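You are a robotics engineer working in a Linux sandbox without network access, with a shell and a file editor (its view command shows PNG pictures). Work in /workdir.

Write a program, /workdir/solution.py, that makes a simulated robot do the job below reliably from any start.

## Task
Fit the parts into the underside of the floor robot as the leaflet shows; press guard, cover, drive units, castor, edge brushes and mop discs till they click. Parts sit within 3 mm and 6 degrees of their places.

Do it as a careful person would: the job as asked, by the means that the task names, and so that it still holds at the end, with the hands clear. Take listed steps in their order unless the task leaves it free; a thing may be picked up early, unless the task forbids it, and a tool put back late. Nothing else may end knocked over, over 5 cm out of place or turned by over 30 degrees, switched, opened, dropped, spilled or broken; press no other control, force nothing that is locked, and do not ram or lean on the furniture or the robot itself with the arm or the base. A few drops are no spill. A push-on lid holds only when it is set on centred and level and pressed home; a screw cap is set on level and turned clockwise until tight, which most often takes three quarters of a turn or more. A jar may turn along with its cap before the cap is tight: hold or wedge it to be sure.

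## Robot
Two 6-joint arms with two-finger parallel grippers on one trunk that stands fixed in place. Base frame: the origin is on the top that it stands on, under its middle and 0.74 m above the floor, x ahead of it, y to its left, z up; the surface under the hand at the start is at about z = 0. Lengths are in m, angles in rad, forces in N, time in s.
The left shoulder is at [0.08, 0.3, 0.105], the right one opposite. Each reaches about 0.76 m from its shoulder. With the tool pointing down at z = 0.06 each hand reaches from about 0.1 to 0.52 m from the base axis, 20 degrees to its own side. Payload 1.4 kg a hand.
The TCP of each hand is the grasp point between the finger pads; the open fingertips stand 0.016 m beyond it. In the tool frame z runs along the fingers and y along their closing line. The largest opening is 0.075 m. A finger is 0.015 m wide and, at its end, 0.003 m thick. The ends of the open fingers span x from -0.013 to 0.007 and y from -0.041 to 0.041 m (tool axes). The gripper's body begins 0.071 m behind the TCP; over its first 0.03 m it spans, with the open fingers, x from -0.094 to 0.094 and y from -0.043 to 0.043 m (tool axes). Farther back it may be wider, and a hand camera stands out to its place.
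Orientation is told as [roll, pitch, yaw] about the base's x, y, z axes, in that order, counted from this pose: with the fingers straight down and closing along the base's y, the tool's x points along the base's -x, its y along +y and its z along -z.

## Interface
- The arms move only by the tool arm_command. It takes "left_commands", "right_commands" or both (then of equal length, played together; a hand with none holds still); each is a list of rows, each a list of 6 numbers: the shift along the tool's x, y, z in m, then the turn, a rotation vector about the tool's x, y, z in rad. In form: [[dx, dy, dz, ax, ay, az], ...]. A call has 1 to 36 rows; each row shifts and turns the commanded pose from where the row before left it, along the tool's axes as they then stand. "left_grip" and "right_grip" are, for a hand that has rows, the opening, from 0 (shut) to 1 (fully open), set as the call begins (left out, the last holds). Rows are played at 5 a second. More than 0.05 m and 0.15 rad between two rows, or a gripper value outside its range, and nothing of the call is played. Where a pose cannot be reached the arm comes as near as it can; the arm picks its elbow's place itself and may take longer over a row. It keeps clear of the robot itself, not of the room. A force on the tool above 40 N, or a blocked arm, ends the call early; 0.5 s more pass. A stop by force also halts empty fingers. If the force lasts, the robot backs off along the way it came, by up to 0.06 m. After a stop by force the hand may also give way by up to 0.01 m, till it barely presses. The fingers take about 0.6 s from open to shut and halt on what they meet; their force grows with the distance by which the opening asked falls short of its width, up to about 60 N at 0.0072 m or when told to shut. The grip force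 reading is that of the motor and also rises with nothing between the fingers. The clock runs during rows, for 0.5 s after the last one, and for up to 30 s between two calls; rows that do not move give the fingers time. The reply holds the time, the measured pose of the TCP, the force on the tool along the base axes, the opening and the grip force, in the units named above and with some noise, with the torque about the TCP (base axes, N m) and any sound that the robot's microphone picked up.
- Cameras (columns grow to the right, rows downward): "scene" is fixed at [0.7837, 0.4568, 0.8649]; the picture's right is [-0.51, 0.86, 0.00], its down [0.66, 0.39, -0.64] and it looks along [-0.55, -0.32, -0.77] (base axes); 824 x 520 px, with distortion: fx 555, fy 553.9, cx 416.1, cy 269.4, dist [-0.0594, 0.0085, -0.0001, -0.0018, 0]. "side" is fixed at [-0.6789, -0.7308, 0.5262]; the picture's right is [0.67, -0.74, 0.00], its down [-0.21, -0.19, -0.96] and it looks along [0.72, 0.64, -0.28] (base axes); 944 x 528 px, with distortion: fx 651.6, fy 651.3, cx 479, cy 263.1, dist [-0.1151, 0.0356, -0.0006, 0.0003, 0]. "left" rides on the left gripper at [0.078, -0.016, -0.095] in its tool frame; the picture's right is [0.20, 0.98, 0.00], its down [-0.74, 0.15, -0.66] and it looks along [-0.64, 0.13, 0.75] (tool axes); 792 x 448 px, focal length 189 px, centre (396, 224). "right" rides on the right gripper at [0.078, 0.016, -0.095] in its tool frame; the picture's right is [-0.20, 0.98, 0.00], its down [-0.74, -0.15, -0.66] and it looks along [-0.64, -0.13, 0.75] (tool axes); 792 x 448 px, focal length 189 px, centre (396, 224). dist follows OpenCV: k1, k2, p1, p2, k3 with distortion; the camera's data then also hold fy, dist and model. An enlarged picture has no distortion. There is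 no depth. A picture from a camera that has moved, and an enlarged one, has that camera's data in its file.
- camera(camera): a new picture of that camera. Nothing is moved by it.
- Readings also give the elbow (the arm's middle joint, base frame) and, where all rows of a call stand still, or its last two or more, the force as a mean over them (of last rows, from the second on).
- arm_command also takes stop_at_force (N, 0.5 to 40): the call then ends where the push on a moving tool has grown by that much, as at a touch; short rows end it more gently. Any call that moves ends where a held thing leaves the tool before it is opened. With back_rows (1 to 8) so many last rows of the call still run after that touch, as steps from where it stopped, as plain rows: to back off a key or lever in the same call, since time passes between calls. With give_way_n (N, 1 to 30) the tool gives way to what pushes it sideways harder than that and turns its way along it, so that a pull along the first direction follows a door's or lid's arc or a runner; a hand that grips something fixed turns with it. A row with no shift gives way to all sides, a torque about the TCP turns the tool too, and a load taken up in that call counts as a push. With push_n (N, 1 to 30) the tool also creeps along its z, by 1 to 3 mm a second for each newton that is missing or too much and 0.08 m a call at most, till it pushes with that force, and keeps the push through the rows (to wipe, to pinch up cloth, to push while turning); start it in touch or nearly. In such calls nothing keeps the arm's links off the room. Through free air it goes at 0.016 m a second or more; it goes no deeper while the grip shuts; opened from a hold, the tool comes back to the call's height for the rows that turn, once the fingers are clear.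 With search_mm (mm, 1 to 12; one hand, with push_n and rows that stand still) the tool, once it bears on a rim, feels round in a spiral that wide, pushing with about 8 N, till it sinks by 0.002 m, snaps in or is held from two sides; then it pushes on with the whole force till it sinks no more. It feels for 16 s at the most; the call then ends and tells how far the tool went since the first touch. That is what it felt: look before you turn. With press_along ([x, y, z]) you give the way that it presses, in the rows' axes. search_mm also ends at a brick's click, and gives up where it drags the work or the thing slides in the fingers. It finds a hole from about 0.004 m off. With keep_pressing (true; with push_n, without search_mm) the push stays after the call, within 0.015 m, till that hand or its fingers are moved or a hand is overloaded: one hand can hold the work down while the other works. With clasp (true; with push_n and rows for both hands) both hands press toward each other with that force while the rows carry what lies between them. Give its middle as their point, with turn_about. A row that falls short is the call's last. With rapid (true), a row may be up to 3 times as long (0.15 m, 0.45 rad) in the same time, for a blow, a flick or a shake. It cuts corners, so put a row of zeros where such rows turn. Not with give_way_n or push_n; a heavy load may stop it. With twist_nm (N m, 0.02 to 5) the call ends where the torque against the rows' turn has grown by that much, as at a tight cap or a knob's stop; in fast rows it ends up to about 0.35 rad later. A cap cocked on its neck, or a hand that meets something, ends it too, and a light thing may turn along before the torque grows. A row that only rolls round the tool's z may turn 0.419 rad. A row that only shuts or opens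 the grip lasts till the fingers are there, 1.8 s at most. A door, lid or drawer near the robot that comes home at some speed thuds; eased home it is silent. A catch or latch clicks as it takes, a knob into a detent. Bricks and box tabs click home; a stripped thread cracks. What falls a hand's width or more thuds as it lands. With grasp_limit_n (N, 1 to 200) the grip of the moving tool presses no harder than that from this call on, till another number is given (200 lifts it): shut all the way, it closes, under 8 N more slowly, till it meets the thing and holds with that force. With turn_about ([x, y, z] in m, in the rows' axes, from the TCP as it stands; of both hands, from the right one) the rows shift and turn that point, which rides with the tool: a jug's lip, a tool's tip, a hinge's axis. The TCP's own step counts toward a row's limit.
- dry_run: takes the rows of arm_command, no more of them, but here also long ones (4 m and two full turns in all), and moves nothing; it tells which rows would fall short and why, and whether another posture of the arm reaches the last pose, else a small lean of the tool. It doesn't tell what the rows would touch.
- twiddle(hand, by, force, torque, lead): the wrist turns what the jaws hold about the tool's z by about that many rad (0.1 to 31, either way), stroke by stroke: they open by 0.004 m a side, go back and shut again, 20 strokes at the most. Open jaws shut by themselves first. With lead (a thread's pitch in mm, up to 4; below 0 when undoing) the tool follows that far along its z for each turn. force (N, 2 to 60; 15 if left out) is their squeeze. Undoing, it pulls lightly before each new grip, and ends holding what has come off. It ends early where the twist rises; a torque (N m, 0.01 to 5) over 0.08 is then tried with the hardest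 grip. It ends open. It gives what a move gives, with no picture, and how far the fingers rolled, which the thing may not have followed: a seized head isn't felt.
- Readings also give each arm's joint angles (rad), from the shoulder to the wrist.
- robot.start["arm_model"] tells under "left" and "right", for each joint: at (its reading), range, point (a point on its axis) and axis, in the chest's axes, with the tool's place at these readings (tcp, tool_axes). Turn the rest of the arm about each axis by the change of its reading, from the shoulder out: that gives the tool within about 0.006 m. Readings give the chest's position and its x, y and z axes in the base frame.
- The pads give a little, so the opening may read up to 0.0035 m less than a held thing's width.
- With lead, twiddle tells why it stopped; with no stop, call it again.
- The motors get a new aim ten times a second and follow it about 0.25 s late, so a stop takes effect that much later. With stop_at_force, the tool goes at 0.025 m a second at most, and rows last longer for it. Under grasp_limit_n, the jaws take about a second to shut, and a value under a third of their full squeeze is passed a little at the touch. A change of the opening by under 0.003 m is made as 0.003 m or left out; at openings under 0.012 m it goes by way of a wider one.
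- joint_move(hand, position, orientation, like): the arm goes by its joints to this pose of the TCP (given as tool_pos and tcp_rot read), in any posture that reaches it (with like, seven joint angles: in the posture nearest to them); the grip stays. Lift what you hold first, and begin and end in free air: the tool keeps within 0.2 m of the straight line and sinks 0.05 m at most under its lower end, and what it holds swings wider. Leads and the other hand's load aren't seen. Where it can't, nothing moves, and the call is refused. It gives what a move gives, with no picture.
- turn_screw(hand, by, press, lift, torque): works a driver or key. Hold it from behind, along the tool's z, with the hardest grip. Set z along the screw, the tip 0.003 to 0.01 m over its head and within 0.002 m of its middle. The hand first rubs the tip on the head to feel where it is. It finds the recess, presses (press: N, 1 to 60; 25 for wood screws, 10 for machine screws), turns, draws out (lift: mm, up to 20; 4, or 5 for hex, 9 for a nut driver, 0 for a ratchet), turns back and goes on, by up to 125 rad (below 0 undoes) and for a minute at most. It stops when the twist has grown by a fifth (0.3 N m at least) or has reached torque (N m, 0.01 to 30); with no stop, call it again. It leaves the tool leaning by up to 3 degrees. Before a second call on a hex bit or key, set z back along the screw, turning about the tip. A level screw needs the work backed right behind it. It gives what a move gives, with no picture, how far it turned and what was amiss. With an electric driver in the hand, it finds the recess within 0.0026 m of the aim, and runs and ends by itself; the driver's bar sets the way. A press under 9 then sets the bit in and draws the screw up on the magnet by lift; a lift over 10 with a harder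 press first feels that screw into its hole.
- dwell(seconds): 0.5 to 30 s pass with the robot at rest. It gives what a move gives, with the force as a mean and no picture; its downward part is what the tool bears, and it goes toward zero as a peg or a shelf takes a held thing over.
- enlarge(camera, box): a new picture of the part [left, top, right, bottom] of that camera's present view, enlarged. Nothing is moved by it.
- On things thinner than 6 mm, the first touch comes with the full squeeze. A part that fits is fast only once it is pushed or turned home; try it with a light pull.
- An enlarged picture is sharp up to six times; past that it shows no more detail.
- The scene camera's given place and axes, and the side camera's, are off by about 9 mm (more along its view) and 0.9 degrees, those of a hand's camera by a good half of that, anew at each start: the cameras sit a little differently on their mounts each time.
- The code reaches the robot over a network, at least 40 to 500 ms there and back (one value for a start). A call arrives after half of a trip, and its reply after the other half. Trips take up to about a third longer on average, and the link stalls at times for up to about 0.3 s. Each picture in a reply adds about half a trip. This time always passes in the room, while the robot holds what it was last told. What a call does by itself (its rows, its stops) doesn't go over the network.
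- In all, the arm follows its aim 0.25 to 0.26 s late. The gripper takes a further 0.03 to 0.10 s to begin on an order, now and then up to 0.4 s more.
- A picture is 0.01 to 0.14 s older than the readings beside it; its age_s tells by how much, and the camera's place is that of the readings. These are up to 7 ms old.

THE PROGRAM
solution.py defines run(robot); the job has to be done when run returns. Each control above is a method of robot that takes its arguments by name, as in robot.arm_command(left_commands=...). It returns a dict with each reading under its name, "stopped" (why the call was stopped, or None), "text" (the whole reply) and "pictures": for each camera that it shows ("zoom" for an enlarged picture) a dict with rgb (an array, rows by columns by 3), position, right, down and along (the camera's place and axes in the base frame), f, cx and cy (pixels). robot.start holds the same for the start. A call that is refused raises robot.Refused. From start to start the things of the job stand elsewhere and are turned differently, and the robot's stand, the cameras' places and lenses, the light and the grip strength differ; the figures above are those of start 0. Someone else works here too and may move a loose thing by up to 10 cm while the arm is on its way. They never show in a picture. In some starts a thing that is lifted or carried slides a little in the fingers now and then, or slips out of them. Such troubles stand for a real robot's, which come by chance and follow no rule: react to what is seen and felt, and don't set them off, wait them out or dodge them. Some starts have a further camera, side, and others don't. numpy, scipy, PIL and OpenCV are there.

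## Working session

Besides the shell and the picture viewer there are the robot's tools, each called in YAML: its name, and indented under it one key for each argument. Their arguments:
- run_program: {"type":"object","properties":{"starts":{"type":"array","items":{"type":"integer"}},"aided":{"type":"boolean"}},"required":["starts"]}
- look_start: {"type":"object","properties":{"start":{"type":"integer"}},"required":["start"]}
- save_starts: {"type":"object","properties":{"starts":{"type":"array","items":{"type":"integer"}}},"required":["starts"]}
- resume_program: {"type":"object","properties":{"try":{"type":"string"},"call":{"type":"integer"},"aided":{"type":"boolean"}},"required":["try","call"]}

Start 0 reads:
t: 0.0
left_tool_pos: [0.3967, 0.293, 0.1132]
left_tcp_rot: [-0.016, 0.014, 0.004]
left_wrist_force: [0.3, 0.1, 0.4]
left_torque: [-0.03, 0.0, 0.0]
left_opening: 0.075
left_grasp_force: 0.1
left_joint angles: [0.01, 0.438, 0.0, 1.339, 1.379, 1.555, 0.014]
left_elbow: [0.1921, 0.2989, 0.3441]
right_tool_pos: [0.3982, -0.2941, 0.1216]
right_tcp_rot: [0.014, 0.017, -0.007]
right_wrist_force: [0.0, 0.7, -0.1]
right_torque: [0.0, -0.02, 0.02]
right_opening: 0.075
right_grasp_force: 0.1
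right_joint angles: [0.009, 0.45, 0.0, 1.288, 1.421, 1.557, 0.014]
right_elbow: [0.1948, -0.299, 0.343]
chest position: [0.0001, 0.0001, 0.1049]
chest axes: [[1.0, 0.0, 0.0], [0.0, 1.0, 0.0], [0.0, 0.0, 1.0]]
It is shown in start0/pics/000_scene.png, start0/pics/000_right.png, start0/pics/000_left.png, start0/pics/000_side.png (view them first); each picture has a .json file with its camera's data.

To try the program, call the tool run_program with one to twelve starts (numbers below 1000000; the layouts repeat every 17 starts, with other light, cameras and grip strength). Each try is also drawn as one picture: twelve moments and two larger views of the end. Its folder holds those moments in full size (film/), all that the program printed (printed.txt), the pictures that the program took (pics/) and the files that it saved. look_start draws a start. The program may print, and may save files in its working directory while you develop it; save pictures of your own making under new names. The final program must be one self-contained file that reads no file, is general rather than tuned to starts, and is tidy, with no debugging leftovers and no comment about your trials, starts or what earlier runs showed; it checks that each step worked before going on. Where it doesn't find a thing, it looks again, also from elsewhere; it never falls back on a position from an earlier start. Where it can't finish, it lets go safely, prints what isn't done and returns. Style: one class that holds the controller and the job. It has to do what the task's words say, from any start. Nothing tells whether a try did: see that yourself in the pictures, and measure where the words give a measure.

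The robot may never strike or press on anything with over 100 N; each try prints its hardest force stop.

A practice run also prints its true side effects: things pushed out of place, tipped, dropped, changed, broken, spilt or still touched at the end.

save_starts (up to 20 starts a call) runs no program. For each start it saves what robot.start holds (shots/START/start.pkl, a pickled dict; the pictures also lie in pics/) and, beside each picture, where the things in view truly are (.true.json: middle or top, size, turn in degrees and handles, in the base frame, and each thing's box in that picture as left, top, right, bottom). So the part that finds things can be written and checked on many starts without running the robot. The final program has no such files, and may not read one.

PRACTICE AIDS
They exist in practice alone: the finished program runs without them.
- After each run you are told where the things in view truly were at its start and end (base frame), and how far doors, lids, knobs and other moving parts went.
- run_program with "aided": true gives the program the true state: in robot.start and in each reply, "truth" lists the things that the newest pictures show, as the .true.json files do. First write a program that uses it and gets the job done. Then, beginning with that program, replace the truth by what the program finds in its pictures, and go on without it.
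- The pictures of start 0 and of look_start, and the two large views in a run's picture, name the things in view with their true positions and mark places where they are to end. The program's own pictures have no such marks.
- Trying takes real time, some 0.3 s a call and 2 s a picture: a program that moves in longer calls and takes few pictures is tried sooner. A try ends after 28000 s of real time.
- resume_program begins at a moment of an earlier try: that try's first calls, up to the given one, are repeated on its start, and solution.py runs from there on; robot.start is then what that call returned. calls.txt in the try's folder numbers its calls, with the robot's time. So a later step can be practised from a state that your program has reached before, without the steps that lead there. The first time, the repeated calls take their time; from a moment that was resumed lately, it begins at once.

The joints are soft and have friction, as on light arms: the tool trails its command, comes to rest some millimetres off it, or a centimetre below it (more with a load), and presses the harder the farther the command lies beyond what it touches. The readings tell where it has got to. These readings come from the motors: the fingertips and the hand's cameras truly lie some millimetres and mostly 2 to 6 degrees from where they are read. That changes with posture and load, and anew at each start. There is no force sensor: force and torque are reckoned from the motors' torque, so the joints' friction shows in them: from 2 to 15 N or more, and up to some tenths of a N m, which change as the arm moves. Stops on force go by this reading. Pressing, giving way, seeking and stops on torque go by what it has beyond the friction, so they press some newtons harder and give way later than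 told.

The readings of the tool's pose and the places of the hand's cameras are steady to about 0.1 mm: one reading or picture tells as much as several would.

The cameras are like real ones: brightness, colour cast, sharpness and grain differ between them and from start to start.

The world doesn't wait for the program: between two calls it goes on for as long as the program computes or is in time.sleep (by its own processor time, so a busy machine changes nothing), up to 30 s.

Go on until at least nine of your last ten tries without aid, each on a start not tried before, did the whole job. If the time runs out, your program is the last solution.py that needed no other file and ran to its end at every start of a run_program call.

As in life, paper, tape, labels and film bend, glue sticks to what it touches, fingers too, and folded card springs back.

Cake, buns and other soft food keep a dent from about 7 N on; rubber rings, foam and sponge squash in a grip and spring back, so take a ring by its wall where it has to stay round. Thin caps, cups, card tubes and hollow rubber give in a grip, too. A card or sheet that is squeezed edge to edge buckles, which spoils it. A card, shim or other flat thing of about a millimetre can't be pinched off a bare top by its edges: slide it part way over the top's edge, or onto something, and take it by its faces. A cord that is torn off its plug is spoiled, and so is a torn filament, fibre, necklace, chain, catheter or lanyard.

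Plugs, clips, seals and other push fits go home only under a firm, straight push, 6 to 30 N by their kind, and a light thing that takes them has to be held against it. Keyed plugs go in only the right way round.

```bash
cd /workdir; ls -laR . | head -100; nproc; free -g; python3 -c "import numpy, scipy, cv2, PIL; print(numpy.__version__, scipy.__version__, cv2.__version__, PIL.__version__)"; python3 --version; pip list 2>/dev/null
```

```text
.:
total 16
drwxr-xr-x  4 agent agent 4096 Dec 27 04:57 .
drwxr-xr-x 22 root  root  4096 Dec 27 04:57 ..
drwxr-xr-x  2 agent agent 4096 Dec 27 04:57 pics
drwxr-xr-x  3 agent agent 4096 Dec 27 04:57 start0

./pics:
total 8
drwxr-xr-x 2 agent agent 4096 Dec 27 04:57 .
drwxr-xr-x 4 agent agent 4096 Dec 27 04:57 ..

./start0:
total 12
drwxr-xr-x 3 agent agent 4096 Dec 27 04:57 .
drwxr-xr-x 4 agent agent 4096 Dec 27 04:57 ..
drwxr-xr-x 2 agent agent 4096 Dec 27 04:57 pics

./start0/pics:
total 2164
drwxr-xr-x 2 agent agent   4096 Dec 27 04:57 .
drwxr-xr-x 3 agent agent   4096 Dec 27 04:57 ..
-rw-r--r-- 1 agent agent    198 Jan  1  1970 000_left.json
-rw-r--r-- 1 agent agent 527979 Jan  1  1970 000_left.png
-rw-r--r-- 1 agent agent    198 Jan  1  1970 000_right.json
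-rw-r--r-- 1 agent agent 396001 Jan  1  1970 000_right.png
-rw-r--r-- 1 agent agent    277 Jan  1  1970 000_scene.json
-rw-r--r-- 1 agent agent 624470 Jan  1  1970 000_scene.png
-rw-r--r-- 1 agent agent    278 Jan  1  1970 000_side.json
-rw-r--r-- 1 agent agent 637985 Jan  1  1970 000_side.png
2
               total        used        free      shared  buff/cache   available
Mem:               3           0           3           0           0           3
Swap:              0           0           0
2.3.5 1.16.1 4.12.0 12.3.0
Python 3.13.15
```

View /workdir/start0/pics/000_scene.png

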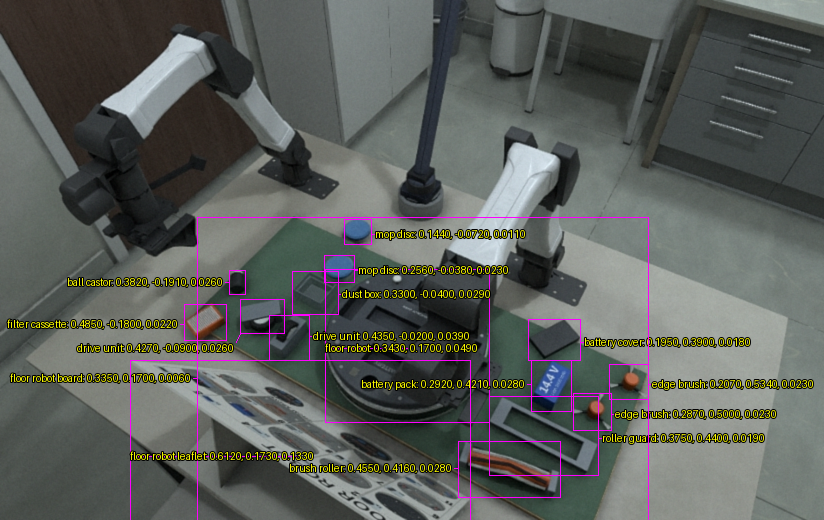

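View /workdir/start0/pics/000_right.png

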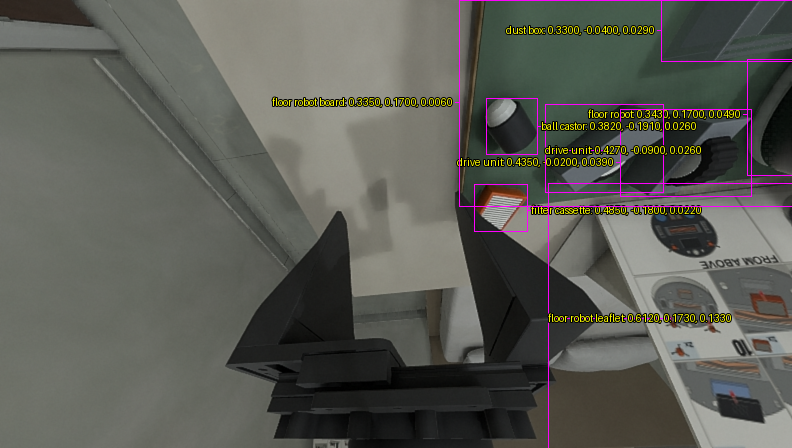

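View /workdir/start0/pics/000_left.png

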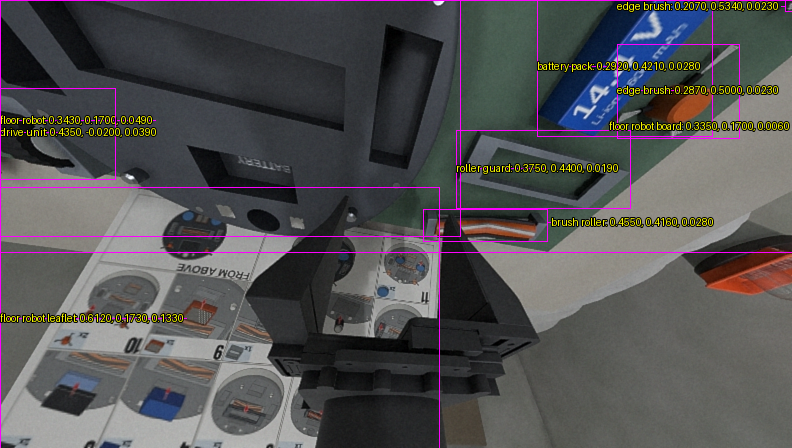

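View /workdir/start0/pics/000_side.png

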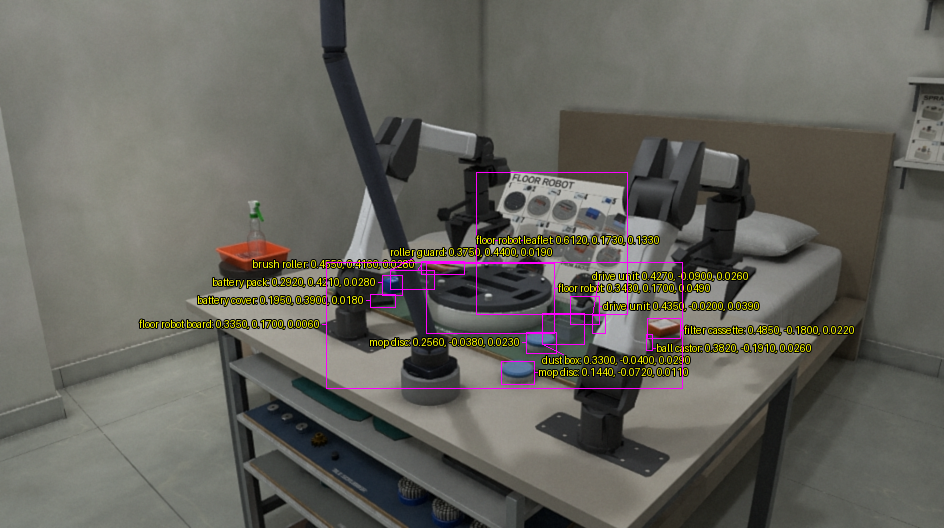

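save_starts:
  starts: [0,1,2,3,4,5,6,7,8,9,10,11,12,13,14,15,16]

```text
shots/0: start.pkl, pics/000_scene.true.json, pics/000_right.true.json, pics/000_left.true.json, pics/000_side.true.json
shots/1: start.pkl, pics/000_scene.true.json, pics/000_right.true.json, pics/000_left.true.json, pics/000_side.true.json
shots/2: start.pkl, pics/000_scene.true.json, pics/000_right.true.json, pics/000_left.true.json, pics/000_side.true.json
shots/3: start.pkl, pics/000_scene.true.json, pics/000_right.true.json, pics/000_left.true.json, pics/000_side.true.json
shots/4: start.pkl, pics/000_scene.true.json, pics/000_right.true.json, pics/000_left.true.json, pics/000_side.true.json
shots/5: start.pkl, pics/000_scene.true.json, pics/000_right.true.json, pics/000_left.true.json, pics/000_side.true.json
shots/6: start.pkl, pics/000_scene.true.json, pics/000_right.true.json, pics/000_left.true.json, pics/000_side.true.json
shots/7: start.pkl, pics/000_scene.true.json, pics/000_right.true.json, pics/000_left.true.json, pics/000_side.true.json
shots/8: start.pkl, pics/000_scene.true.json, pics/000_right.true.json, pics/000_left.true.json, pics/000_side.true.json
shots/9: start.pkl, pics/000_scene.true.json, pics/000_right.true.json, pics/000_left.true.json, pics/000_side.true.json
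shots/10: start.pkl, pics/000_scene.true.json, pics/000_right.true.json, pics/000_left.true.json, pics/000_side.true.json
shots/11: start.pkl, pics/000_scene.true.json, pics/000_right.true.json, pics/000_left.true.json, pics/000_side.true.json
shots/12: start.pkl, pics/000_scene.true.json, pics/000_right.true.json, pics/000_left.true.json, pics/000_side.true.json
shots/13: start.pkl, pics/000_scene.true.json, pics/000_right.true.json, pics/000_left.true.json, pics/000_side.true.json
shots/14: start.pkl, pics/000_scene.true.json, pics/000_right.true.json, pics/000_left.true.json, pics/000_side.true.json
shots/15: start.pkl, pics/000_scene.true.json, pics/000_right.true.json, pics/000_left.true.json, pics/000_side.true.json
shots/16: start.pkl, pics/000_scene.true.json, pics/000_right.true.json, pics/000_left.true.json, pics/000_side.true.json
```

```bash
cd /workdir; cat start0/pics/*.json; ls; ls shots shots/0 shots/0/pics
```

```text
{"position": [0.3194, 0.2778, 0.2095], "right": [-0.2068, 0.9783, -0.0118], "down": [0.7466, 0.1656, 0.6442], "along": [0.6322, 0.1244, -0.7647], "f": 189.1, "cx": 396.0, "cy": 224.0, "age_s": 0.03}{"position": [0.322, -0.2796, 0.2189], "right": [0.2093, 0.9778, 0.0108], "down": [0.749, -0.1673, 0.6411], "along": [0.6287, -0.1261, -0.7674], "f": 189.1, "cx": 396.0, "cy": 224.0, "age_s": 0.047}{"position": [0.7837, 0.4568, 0.8649], "right": [-0.5112, 0.8595, 0.0], "down": [0.6638, 0.3948, -0.6352], "along": [-0.546, -0.3247, -0.7723], "f": 555.0, "cx": 416.1, "cy": 269.4, "fy": 553.9, "dist": [-0.0594, 0.0085, -0.0001, -0.0018, 0], "model": "radial", "age_s": 0.042}{"position": [-0.6789, -0.7308, 0.5262], "right": [0.6673, -0.7448, 0.0], "down": [-0.208, -0.1864, -0.9602], "along": [0.7151, 0.6408, -0.2793], "f": 651.6, "cx": 479.0, "cy":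 263.1, "fy": 651.3, "dist": [-0.1151, 0.0356, -0.0006, 0.0003, 0], "model": "radial", "age_s": 0.036}pics
shots
start0
shots:
0
1
10
11
12
13
14
15
16
2
3
4
5
6
7
8
9

shots/0:
pics
start.pkl

shots/0/pics:
000_left.json
000_left.png
000_left.true.json
000_right.json
000_right.png
000_right.true.json
000_scene.json
000_scene.png
000_scene.true.json
000_side.json
000_side.png
000_side.true.json
```

```bash
cd /workdir; cat shots/0/pics/000_scene.true.json; echo; python3 -c "
import pickle
s=pickle.load(open('shots/0/start.pkl','rb'))
for k,v in s.items():
    if k=='pictures':
        for c,p in v.items():
            print(c,{a:(b if a!='rgb' else b.shape) for a,b in p.items()})
    else: print(k,repr(v))
"
```

```text
{"time_s": 0.0, "things": [{"name": "floor robot", "centre": [0.343, 0.17, 0.049], "size": [0.28, 0.28, 0.073], "yaw": -90.0, "tilt": 0, "foot_top_z": [0.012, 0.085], "box": [325, 269, 489, 422]}, {"name": "brush roller", "centre": [0.455, 0.416, 0.028], "size": [0.148, 0.033, 0.031], "yaw": 101.0, "tilt": 0, "foot_top_z": [0.012, 0.043], "box": [458, 441, 560, 497]}, {"name": "battery pack", "centre": [0.292, 0.421, 0.028], "size": [0.071, 0.037, 0.032], "yaw": 178.0, "tilt": 0, "foot_top_z": [0.012, 0.044], "box": [531, 360, 571, 411]}, {"name": "dust box", "centre": [0.33, -0.04, 0.029], "size": [0.066, 0.052, 0.034], "yaw": -90.0, "tilt": 0, "foot_top_z": [0.012, 0.046], "box": [292, 271, 338, 314]}, {"name": "filter cassette", "centre": [0.485, -0.18, 0.022], "size": [0.059, 0.045, 0.019], "yaw": -17.0, "tilt": 0, "foot_top_z": [0.012, 0.031], "box": [184, 304, 226, 340]}, {"name": "roller guard", "centre": [0.375, 0.44, 0.019], "size": [0.164, 0.049, 0.013], "yaw": -90.0, "tilt": 0, "foot_top_z": [0.012, 0.025], "box": [489, 396, 598, 475]}, {"name":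 "battery cover", "centre": [0.195, 0.39, 0.018], "size": [0.08, 0.046, 0.012], "yaw": 149.0, "tilt": 0, "foot_top_z": [0.012, 0.024], "box": [528, 319, 580, 360]}, {"name": "drive unit", "centre": [0.435, -0.02, 0.039], "size": [0.029, 0.071, 0.053], "yaw": -90.0, "tilt": 0, "foot_top_z": [0.012, 0.065], "box": [269, 315, 309, 360]}, {"name": "edge brush", "centre": [0.287, 0.5, 0.023], "size": [0.065, 0.057, 0.022], "yaw": -90.0, "tilt": 0, "foot_top_z": [0.012, 0.034], "box": [573, 393, 611, 430]}, {"name": "mop disc", "centre": [0.144, -0.072, 0.011], "size": [0.057, 0.057, 0.021], "yaw": -118.0, "tilt": 0, "foot_top_z": [0.0, 0.021], "box": [344, 219, 371, 244]}, {"name": "drive unit", "centre": [0.427, -0.09, 0.026], "size": [0.029, 0.071, 0.053], "yaw": 44.0, "tilt": 90, "foot_top_z": [0.012, 0.041], "box": [240, 299, 284, 333]}, {"name": "edge brush", "centre": [0.207, 0.534, 0.023], "size": [0.065, 0.057, 0.022], "yaw": -81.0, "tilt": 0, "foot_top_z": [0.012, 0.034], "box": [609, 364, 648, 399]}, {"name": "mop disc", "centre": [0.256, -0.038, 0.023], "size": [0.057, 0.057, 0.021], "yaw": -6.0, "tilt": 0, "foot_top_z": [0.012, 0.033], "box": [324, 255, 354, 282]}, {"name": "ball castor", "centre": [0.382, -0.191, 0.026], "size": [0.029, 0.029, 0.046], "yaw": -141.0, "tilt": 90, "foot_top_z": [0.012, 0.041], "box": [229, 270, 245, 294]}, {"name": "floor robot board", "centre": [0.335, 0.17, 0.006], "size": [0.78, 0.32, 0.012], "yaw": -90.0, "tilt": 0, "foot_top_z": [0.0, 0.012], "box": [197, 217, 648, 545]}, {"name": "floor robot leaflet", "centre": [0.612, 0.173, 0.133], "size": [0.42, 0.193, 0.265], "yaw": -91.0, "tilt": 0, "foot_top_z": [0.0, 0.265], "box": [130, 360, 470, 548]}]}
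stopped None
text 't: 0.0\nleft_tool_pos: [0.3967, 0.293, 0.1132]\nleft_tcp_rot: [-0.016, 0.014, 0.004]\nleft_wrist_force: [0.3, 0.1, 0.4]\nleft_torque: [-0.03, 0.0, 0.0]\nleft_opening: 0.075\nleft_grasp_force: 0.1\nleft_joint angles: [0.01, 0.438, 0.0, 1.339, 1.379, 1.555, 0.014]\nleft_elbow: [0.1921, 0.2989, 0.3441]\nright_tool_pos: [0.3982, -0.2941, 0.1216]\nright_tcp_rot: [0.014, 0.017, -0.007]\nright_wrist_force: [0.0, 0.7, -0.1]\nright_torque: [0.0, -0.02, 0.02]\nright_opening: 0.075\nright_grasp_force: 0.1\nright_joint angles: [0.009, 0.45, 0.0, 1.288, 1.421, 1.557, 0.014]\nright_elbow: [0.1948, -0.299, 0.343]\nchest position: [0.0001, 0.0001, 0.1049]\nchest axes: [[1.0, 0.0, 0.0], [0.0, 1.0, 0.0], [0.0, 0.0, 1.0]]'
t 0.0
left_tool_pos [0.3967, 0.293, 0.1132]
left_tcp_rot [-0.016, 0.014, 0.004]
left_wrist_force [0.3, 0.1, 0.4]
left_torque [-0.03, 0.0, 0.0]
left_opening 0.075
left_grasp_force 0.1
left_joint angles [0.01, 0.438, 0.0, 1.339, 1.379, 1.555, 0.014]
left_elbow [0.1921, 0.2989, 0.3441]
right_tool_pos [0.3982, -0.2941, 0.1216]
right_tcp_rot [0.014, 0.017, -0.007]
right_wrist_force [0.0, 0.7, -0.1]
right_torque [0.0, -0.02, 0.02]
right_opening 0.075
right_grasp_force 0.1
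right_joint angles [0.009, 0.45, 0.0, 1.288, 1.421, 1.557, 0.014]
right_elbow [0.1948, -0.299, 0.343]
chest position [0.0001, 0.0001, 0.1049]
chest axes [[1.0, 0.0, 0.0], [0.0, 1.0, 0.0], [0.0, 0.0, 1.0]]
scene {'position': array([0.7837, 0.4568, 0.8649]), 'right': array([-0.5112,  0.8595,  0.    ]), 'down': array([ 0.6638,  0.3948, -0.6352]), 'along': array([-0.546 , -0.3247, -0.7723]), 'f': 555.0, 'cx': 416.1, 'cy': 269.4, 'fy': 553.9, 'dist': array([-0.0594,  0.0085, -0.0001, -0.0018,  0.    ]), 'model': 'radial', 'age_s': 0.042, 'rgb': (520, 824, 3)}
right {'position': array([ 0.322 , -0.2796,  0.2189]), 'right': array([0.2093, 0.9778, 0.0108]), 'down': array([ 0.749 , -0.1673,  0.6411]), 'along': array([ 0.6287, -0.1261, -0.7674]), 'f': 189.1, 'cx': 396.0, 'cy': 224.0, 'age_s': 0.047, 'rgb': (448, 792, 3)}
left {'position': array([0.3194, 0.2778, 0.2095]), 'right': array([-0.2068,  0.9783, -0.0118]), 'down': array([0.7466, 0.1656, 0.6442]), 'along': array([ 0.6322,  0.1244, -0.7647]), 'f': 189.1, 'cx': 396.0, 'cy': 224.0, 'age_s': 0.03, 'rgb': (448, 792, 3)}
side {'position': array([-0.6789, -0.7308,  0.5262]), 'right': array([ 0.6673, -0.7448,  0.    ]), 'down': array([-0.208 , -0.1864, -0.9602]), 'along': array([ 0.7151,  0.6408, -0.2793]), 'f': 651.6, 'cx': 479.0, 'cy': 263.1, 'fy': 651.3, 'dist': array([-0.1151,  0.0356, -0.0006,  0.0003,  0.    ]), 'model': 'radial', 'age_s': 0.036, 'rgb': (528, 944, 3)}
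arm_model {'left': {'at': [0.01082, 0.43773, 0.0, 1.33919, 1.37811, 1.55491, 0.01484], 'range': [[-2.58309, 3.01942], [-1.53589, 2.05949], [0.0, 0.0], [0.03491, 3.05433], [-1.53589, 1.53589], [0.03491, 3.10669], [-2.05949, 2.05949]], 'point': [[0.06, 0.3, -0.0409], [0.08, 0.2998, 0.0], [0.08, 0.2998, 0.0], [0.1919, 0.2985, 0.2391], [0.444, 0.2958, 0.2477], [0.4825, 0.2954, 0.1732], [0.4425, 0.2953, 0.1384]], 'axis': [[0.0, 0.0, -1.0], [0.0109, 0.9999, 0.0], [0.0, 0.0, 0.0], [0.0109, 0.9999, 0.0], [0.0109, 0.9999, 0.0], [0.9999, -0.0109, -0.0134], [0.0136, 0.0157, 0.9998]], 'slides': [False, False, False, False, False, False, False], 'tcp': [0.3967, 0.293, 0.0081], 'tool_axes': [[-0.9999, -0.0039, 0.0136], [-0.0041, 0.9999, -0.0157], [-0.0136, -0.0157, -0.9998]]}, 'right': {'at': [0.00785, 0.44977, 0.0, 1.28858, 1.42052, 1.55666, 0.01431], 'range': [[-2.58309, 3.01942], [-1.53589, 2.05949], [0.0, 0.0], [0.03491, 3.05433], [-1.53589, 1.53589], [0.03491, 3.10669], [-2.05949, 2.05949]], 'point': [[0.06, -0.3, -0.0409], [0.08, -0.2998, 0.0], [0.08, -0.2998, 0.0], [0.1948, -0.2989, 0.2378], [0.4464, -0.2969, 0.256], [0.4846, -0.2966, 0.1814], [0.4445, -0.2965, 0.1468]], 'axis': [[0.0, 0.0, 1.0], [-0.0079, 1.0, 0.0], [0.0, 0.0, 0.0], [-0.0079, 1.0, 0.0], [-0.0079, 1.0, 0.0], [-0.9998, -0.0079, 0.0174], [-0.0175, 0.0141, -0.9997]], 'slides': [False, False, False, False, False, False, False], 'tcp': [0.3982, -0.2943, 0.0166], 'tool_axes': [[-0.9998, 0.0063, 0.0176], [0.0066, 0.9999, 0.0139], [-0.0175, 0.0141, -0.9997]]}}
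```

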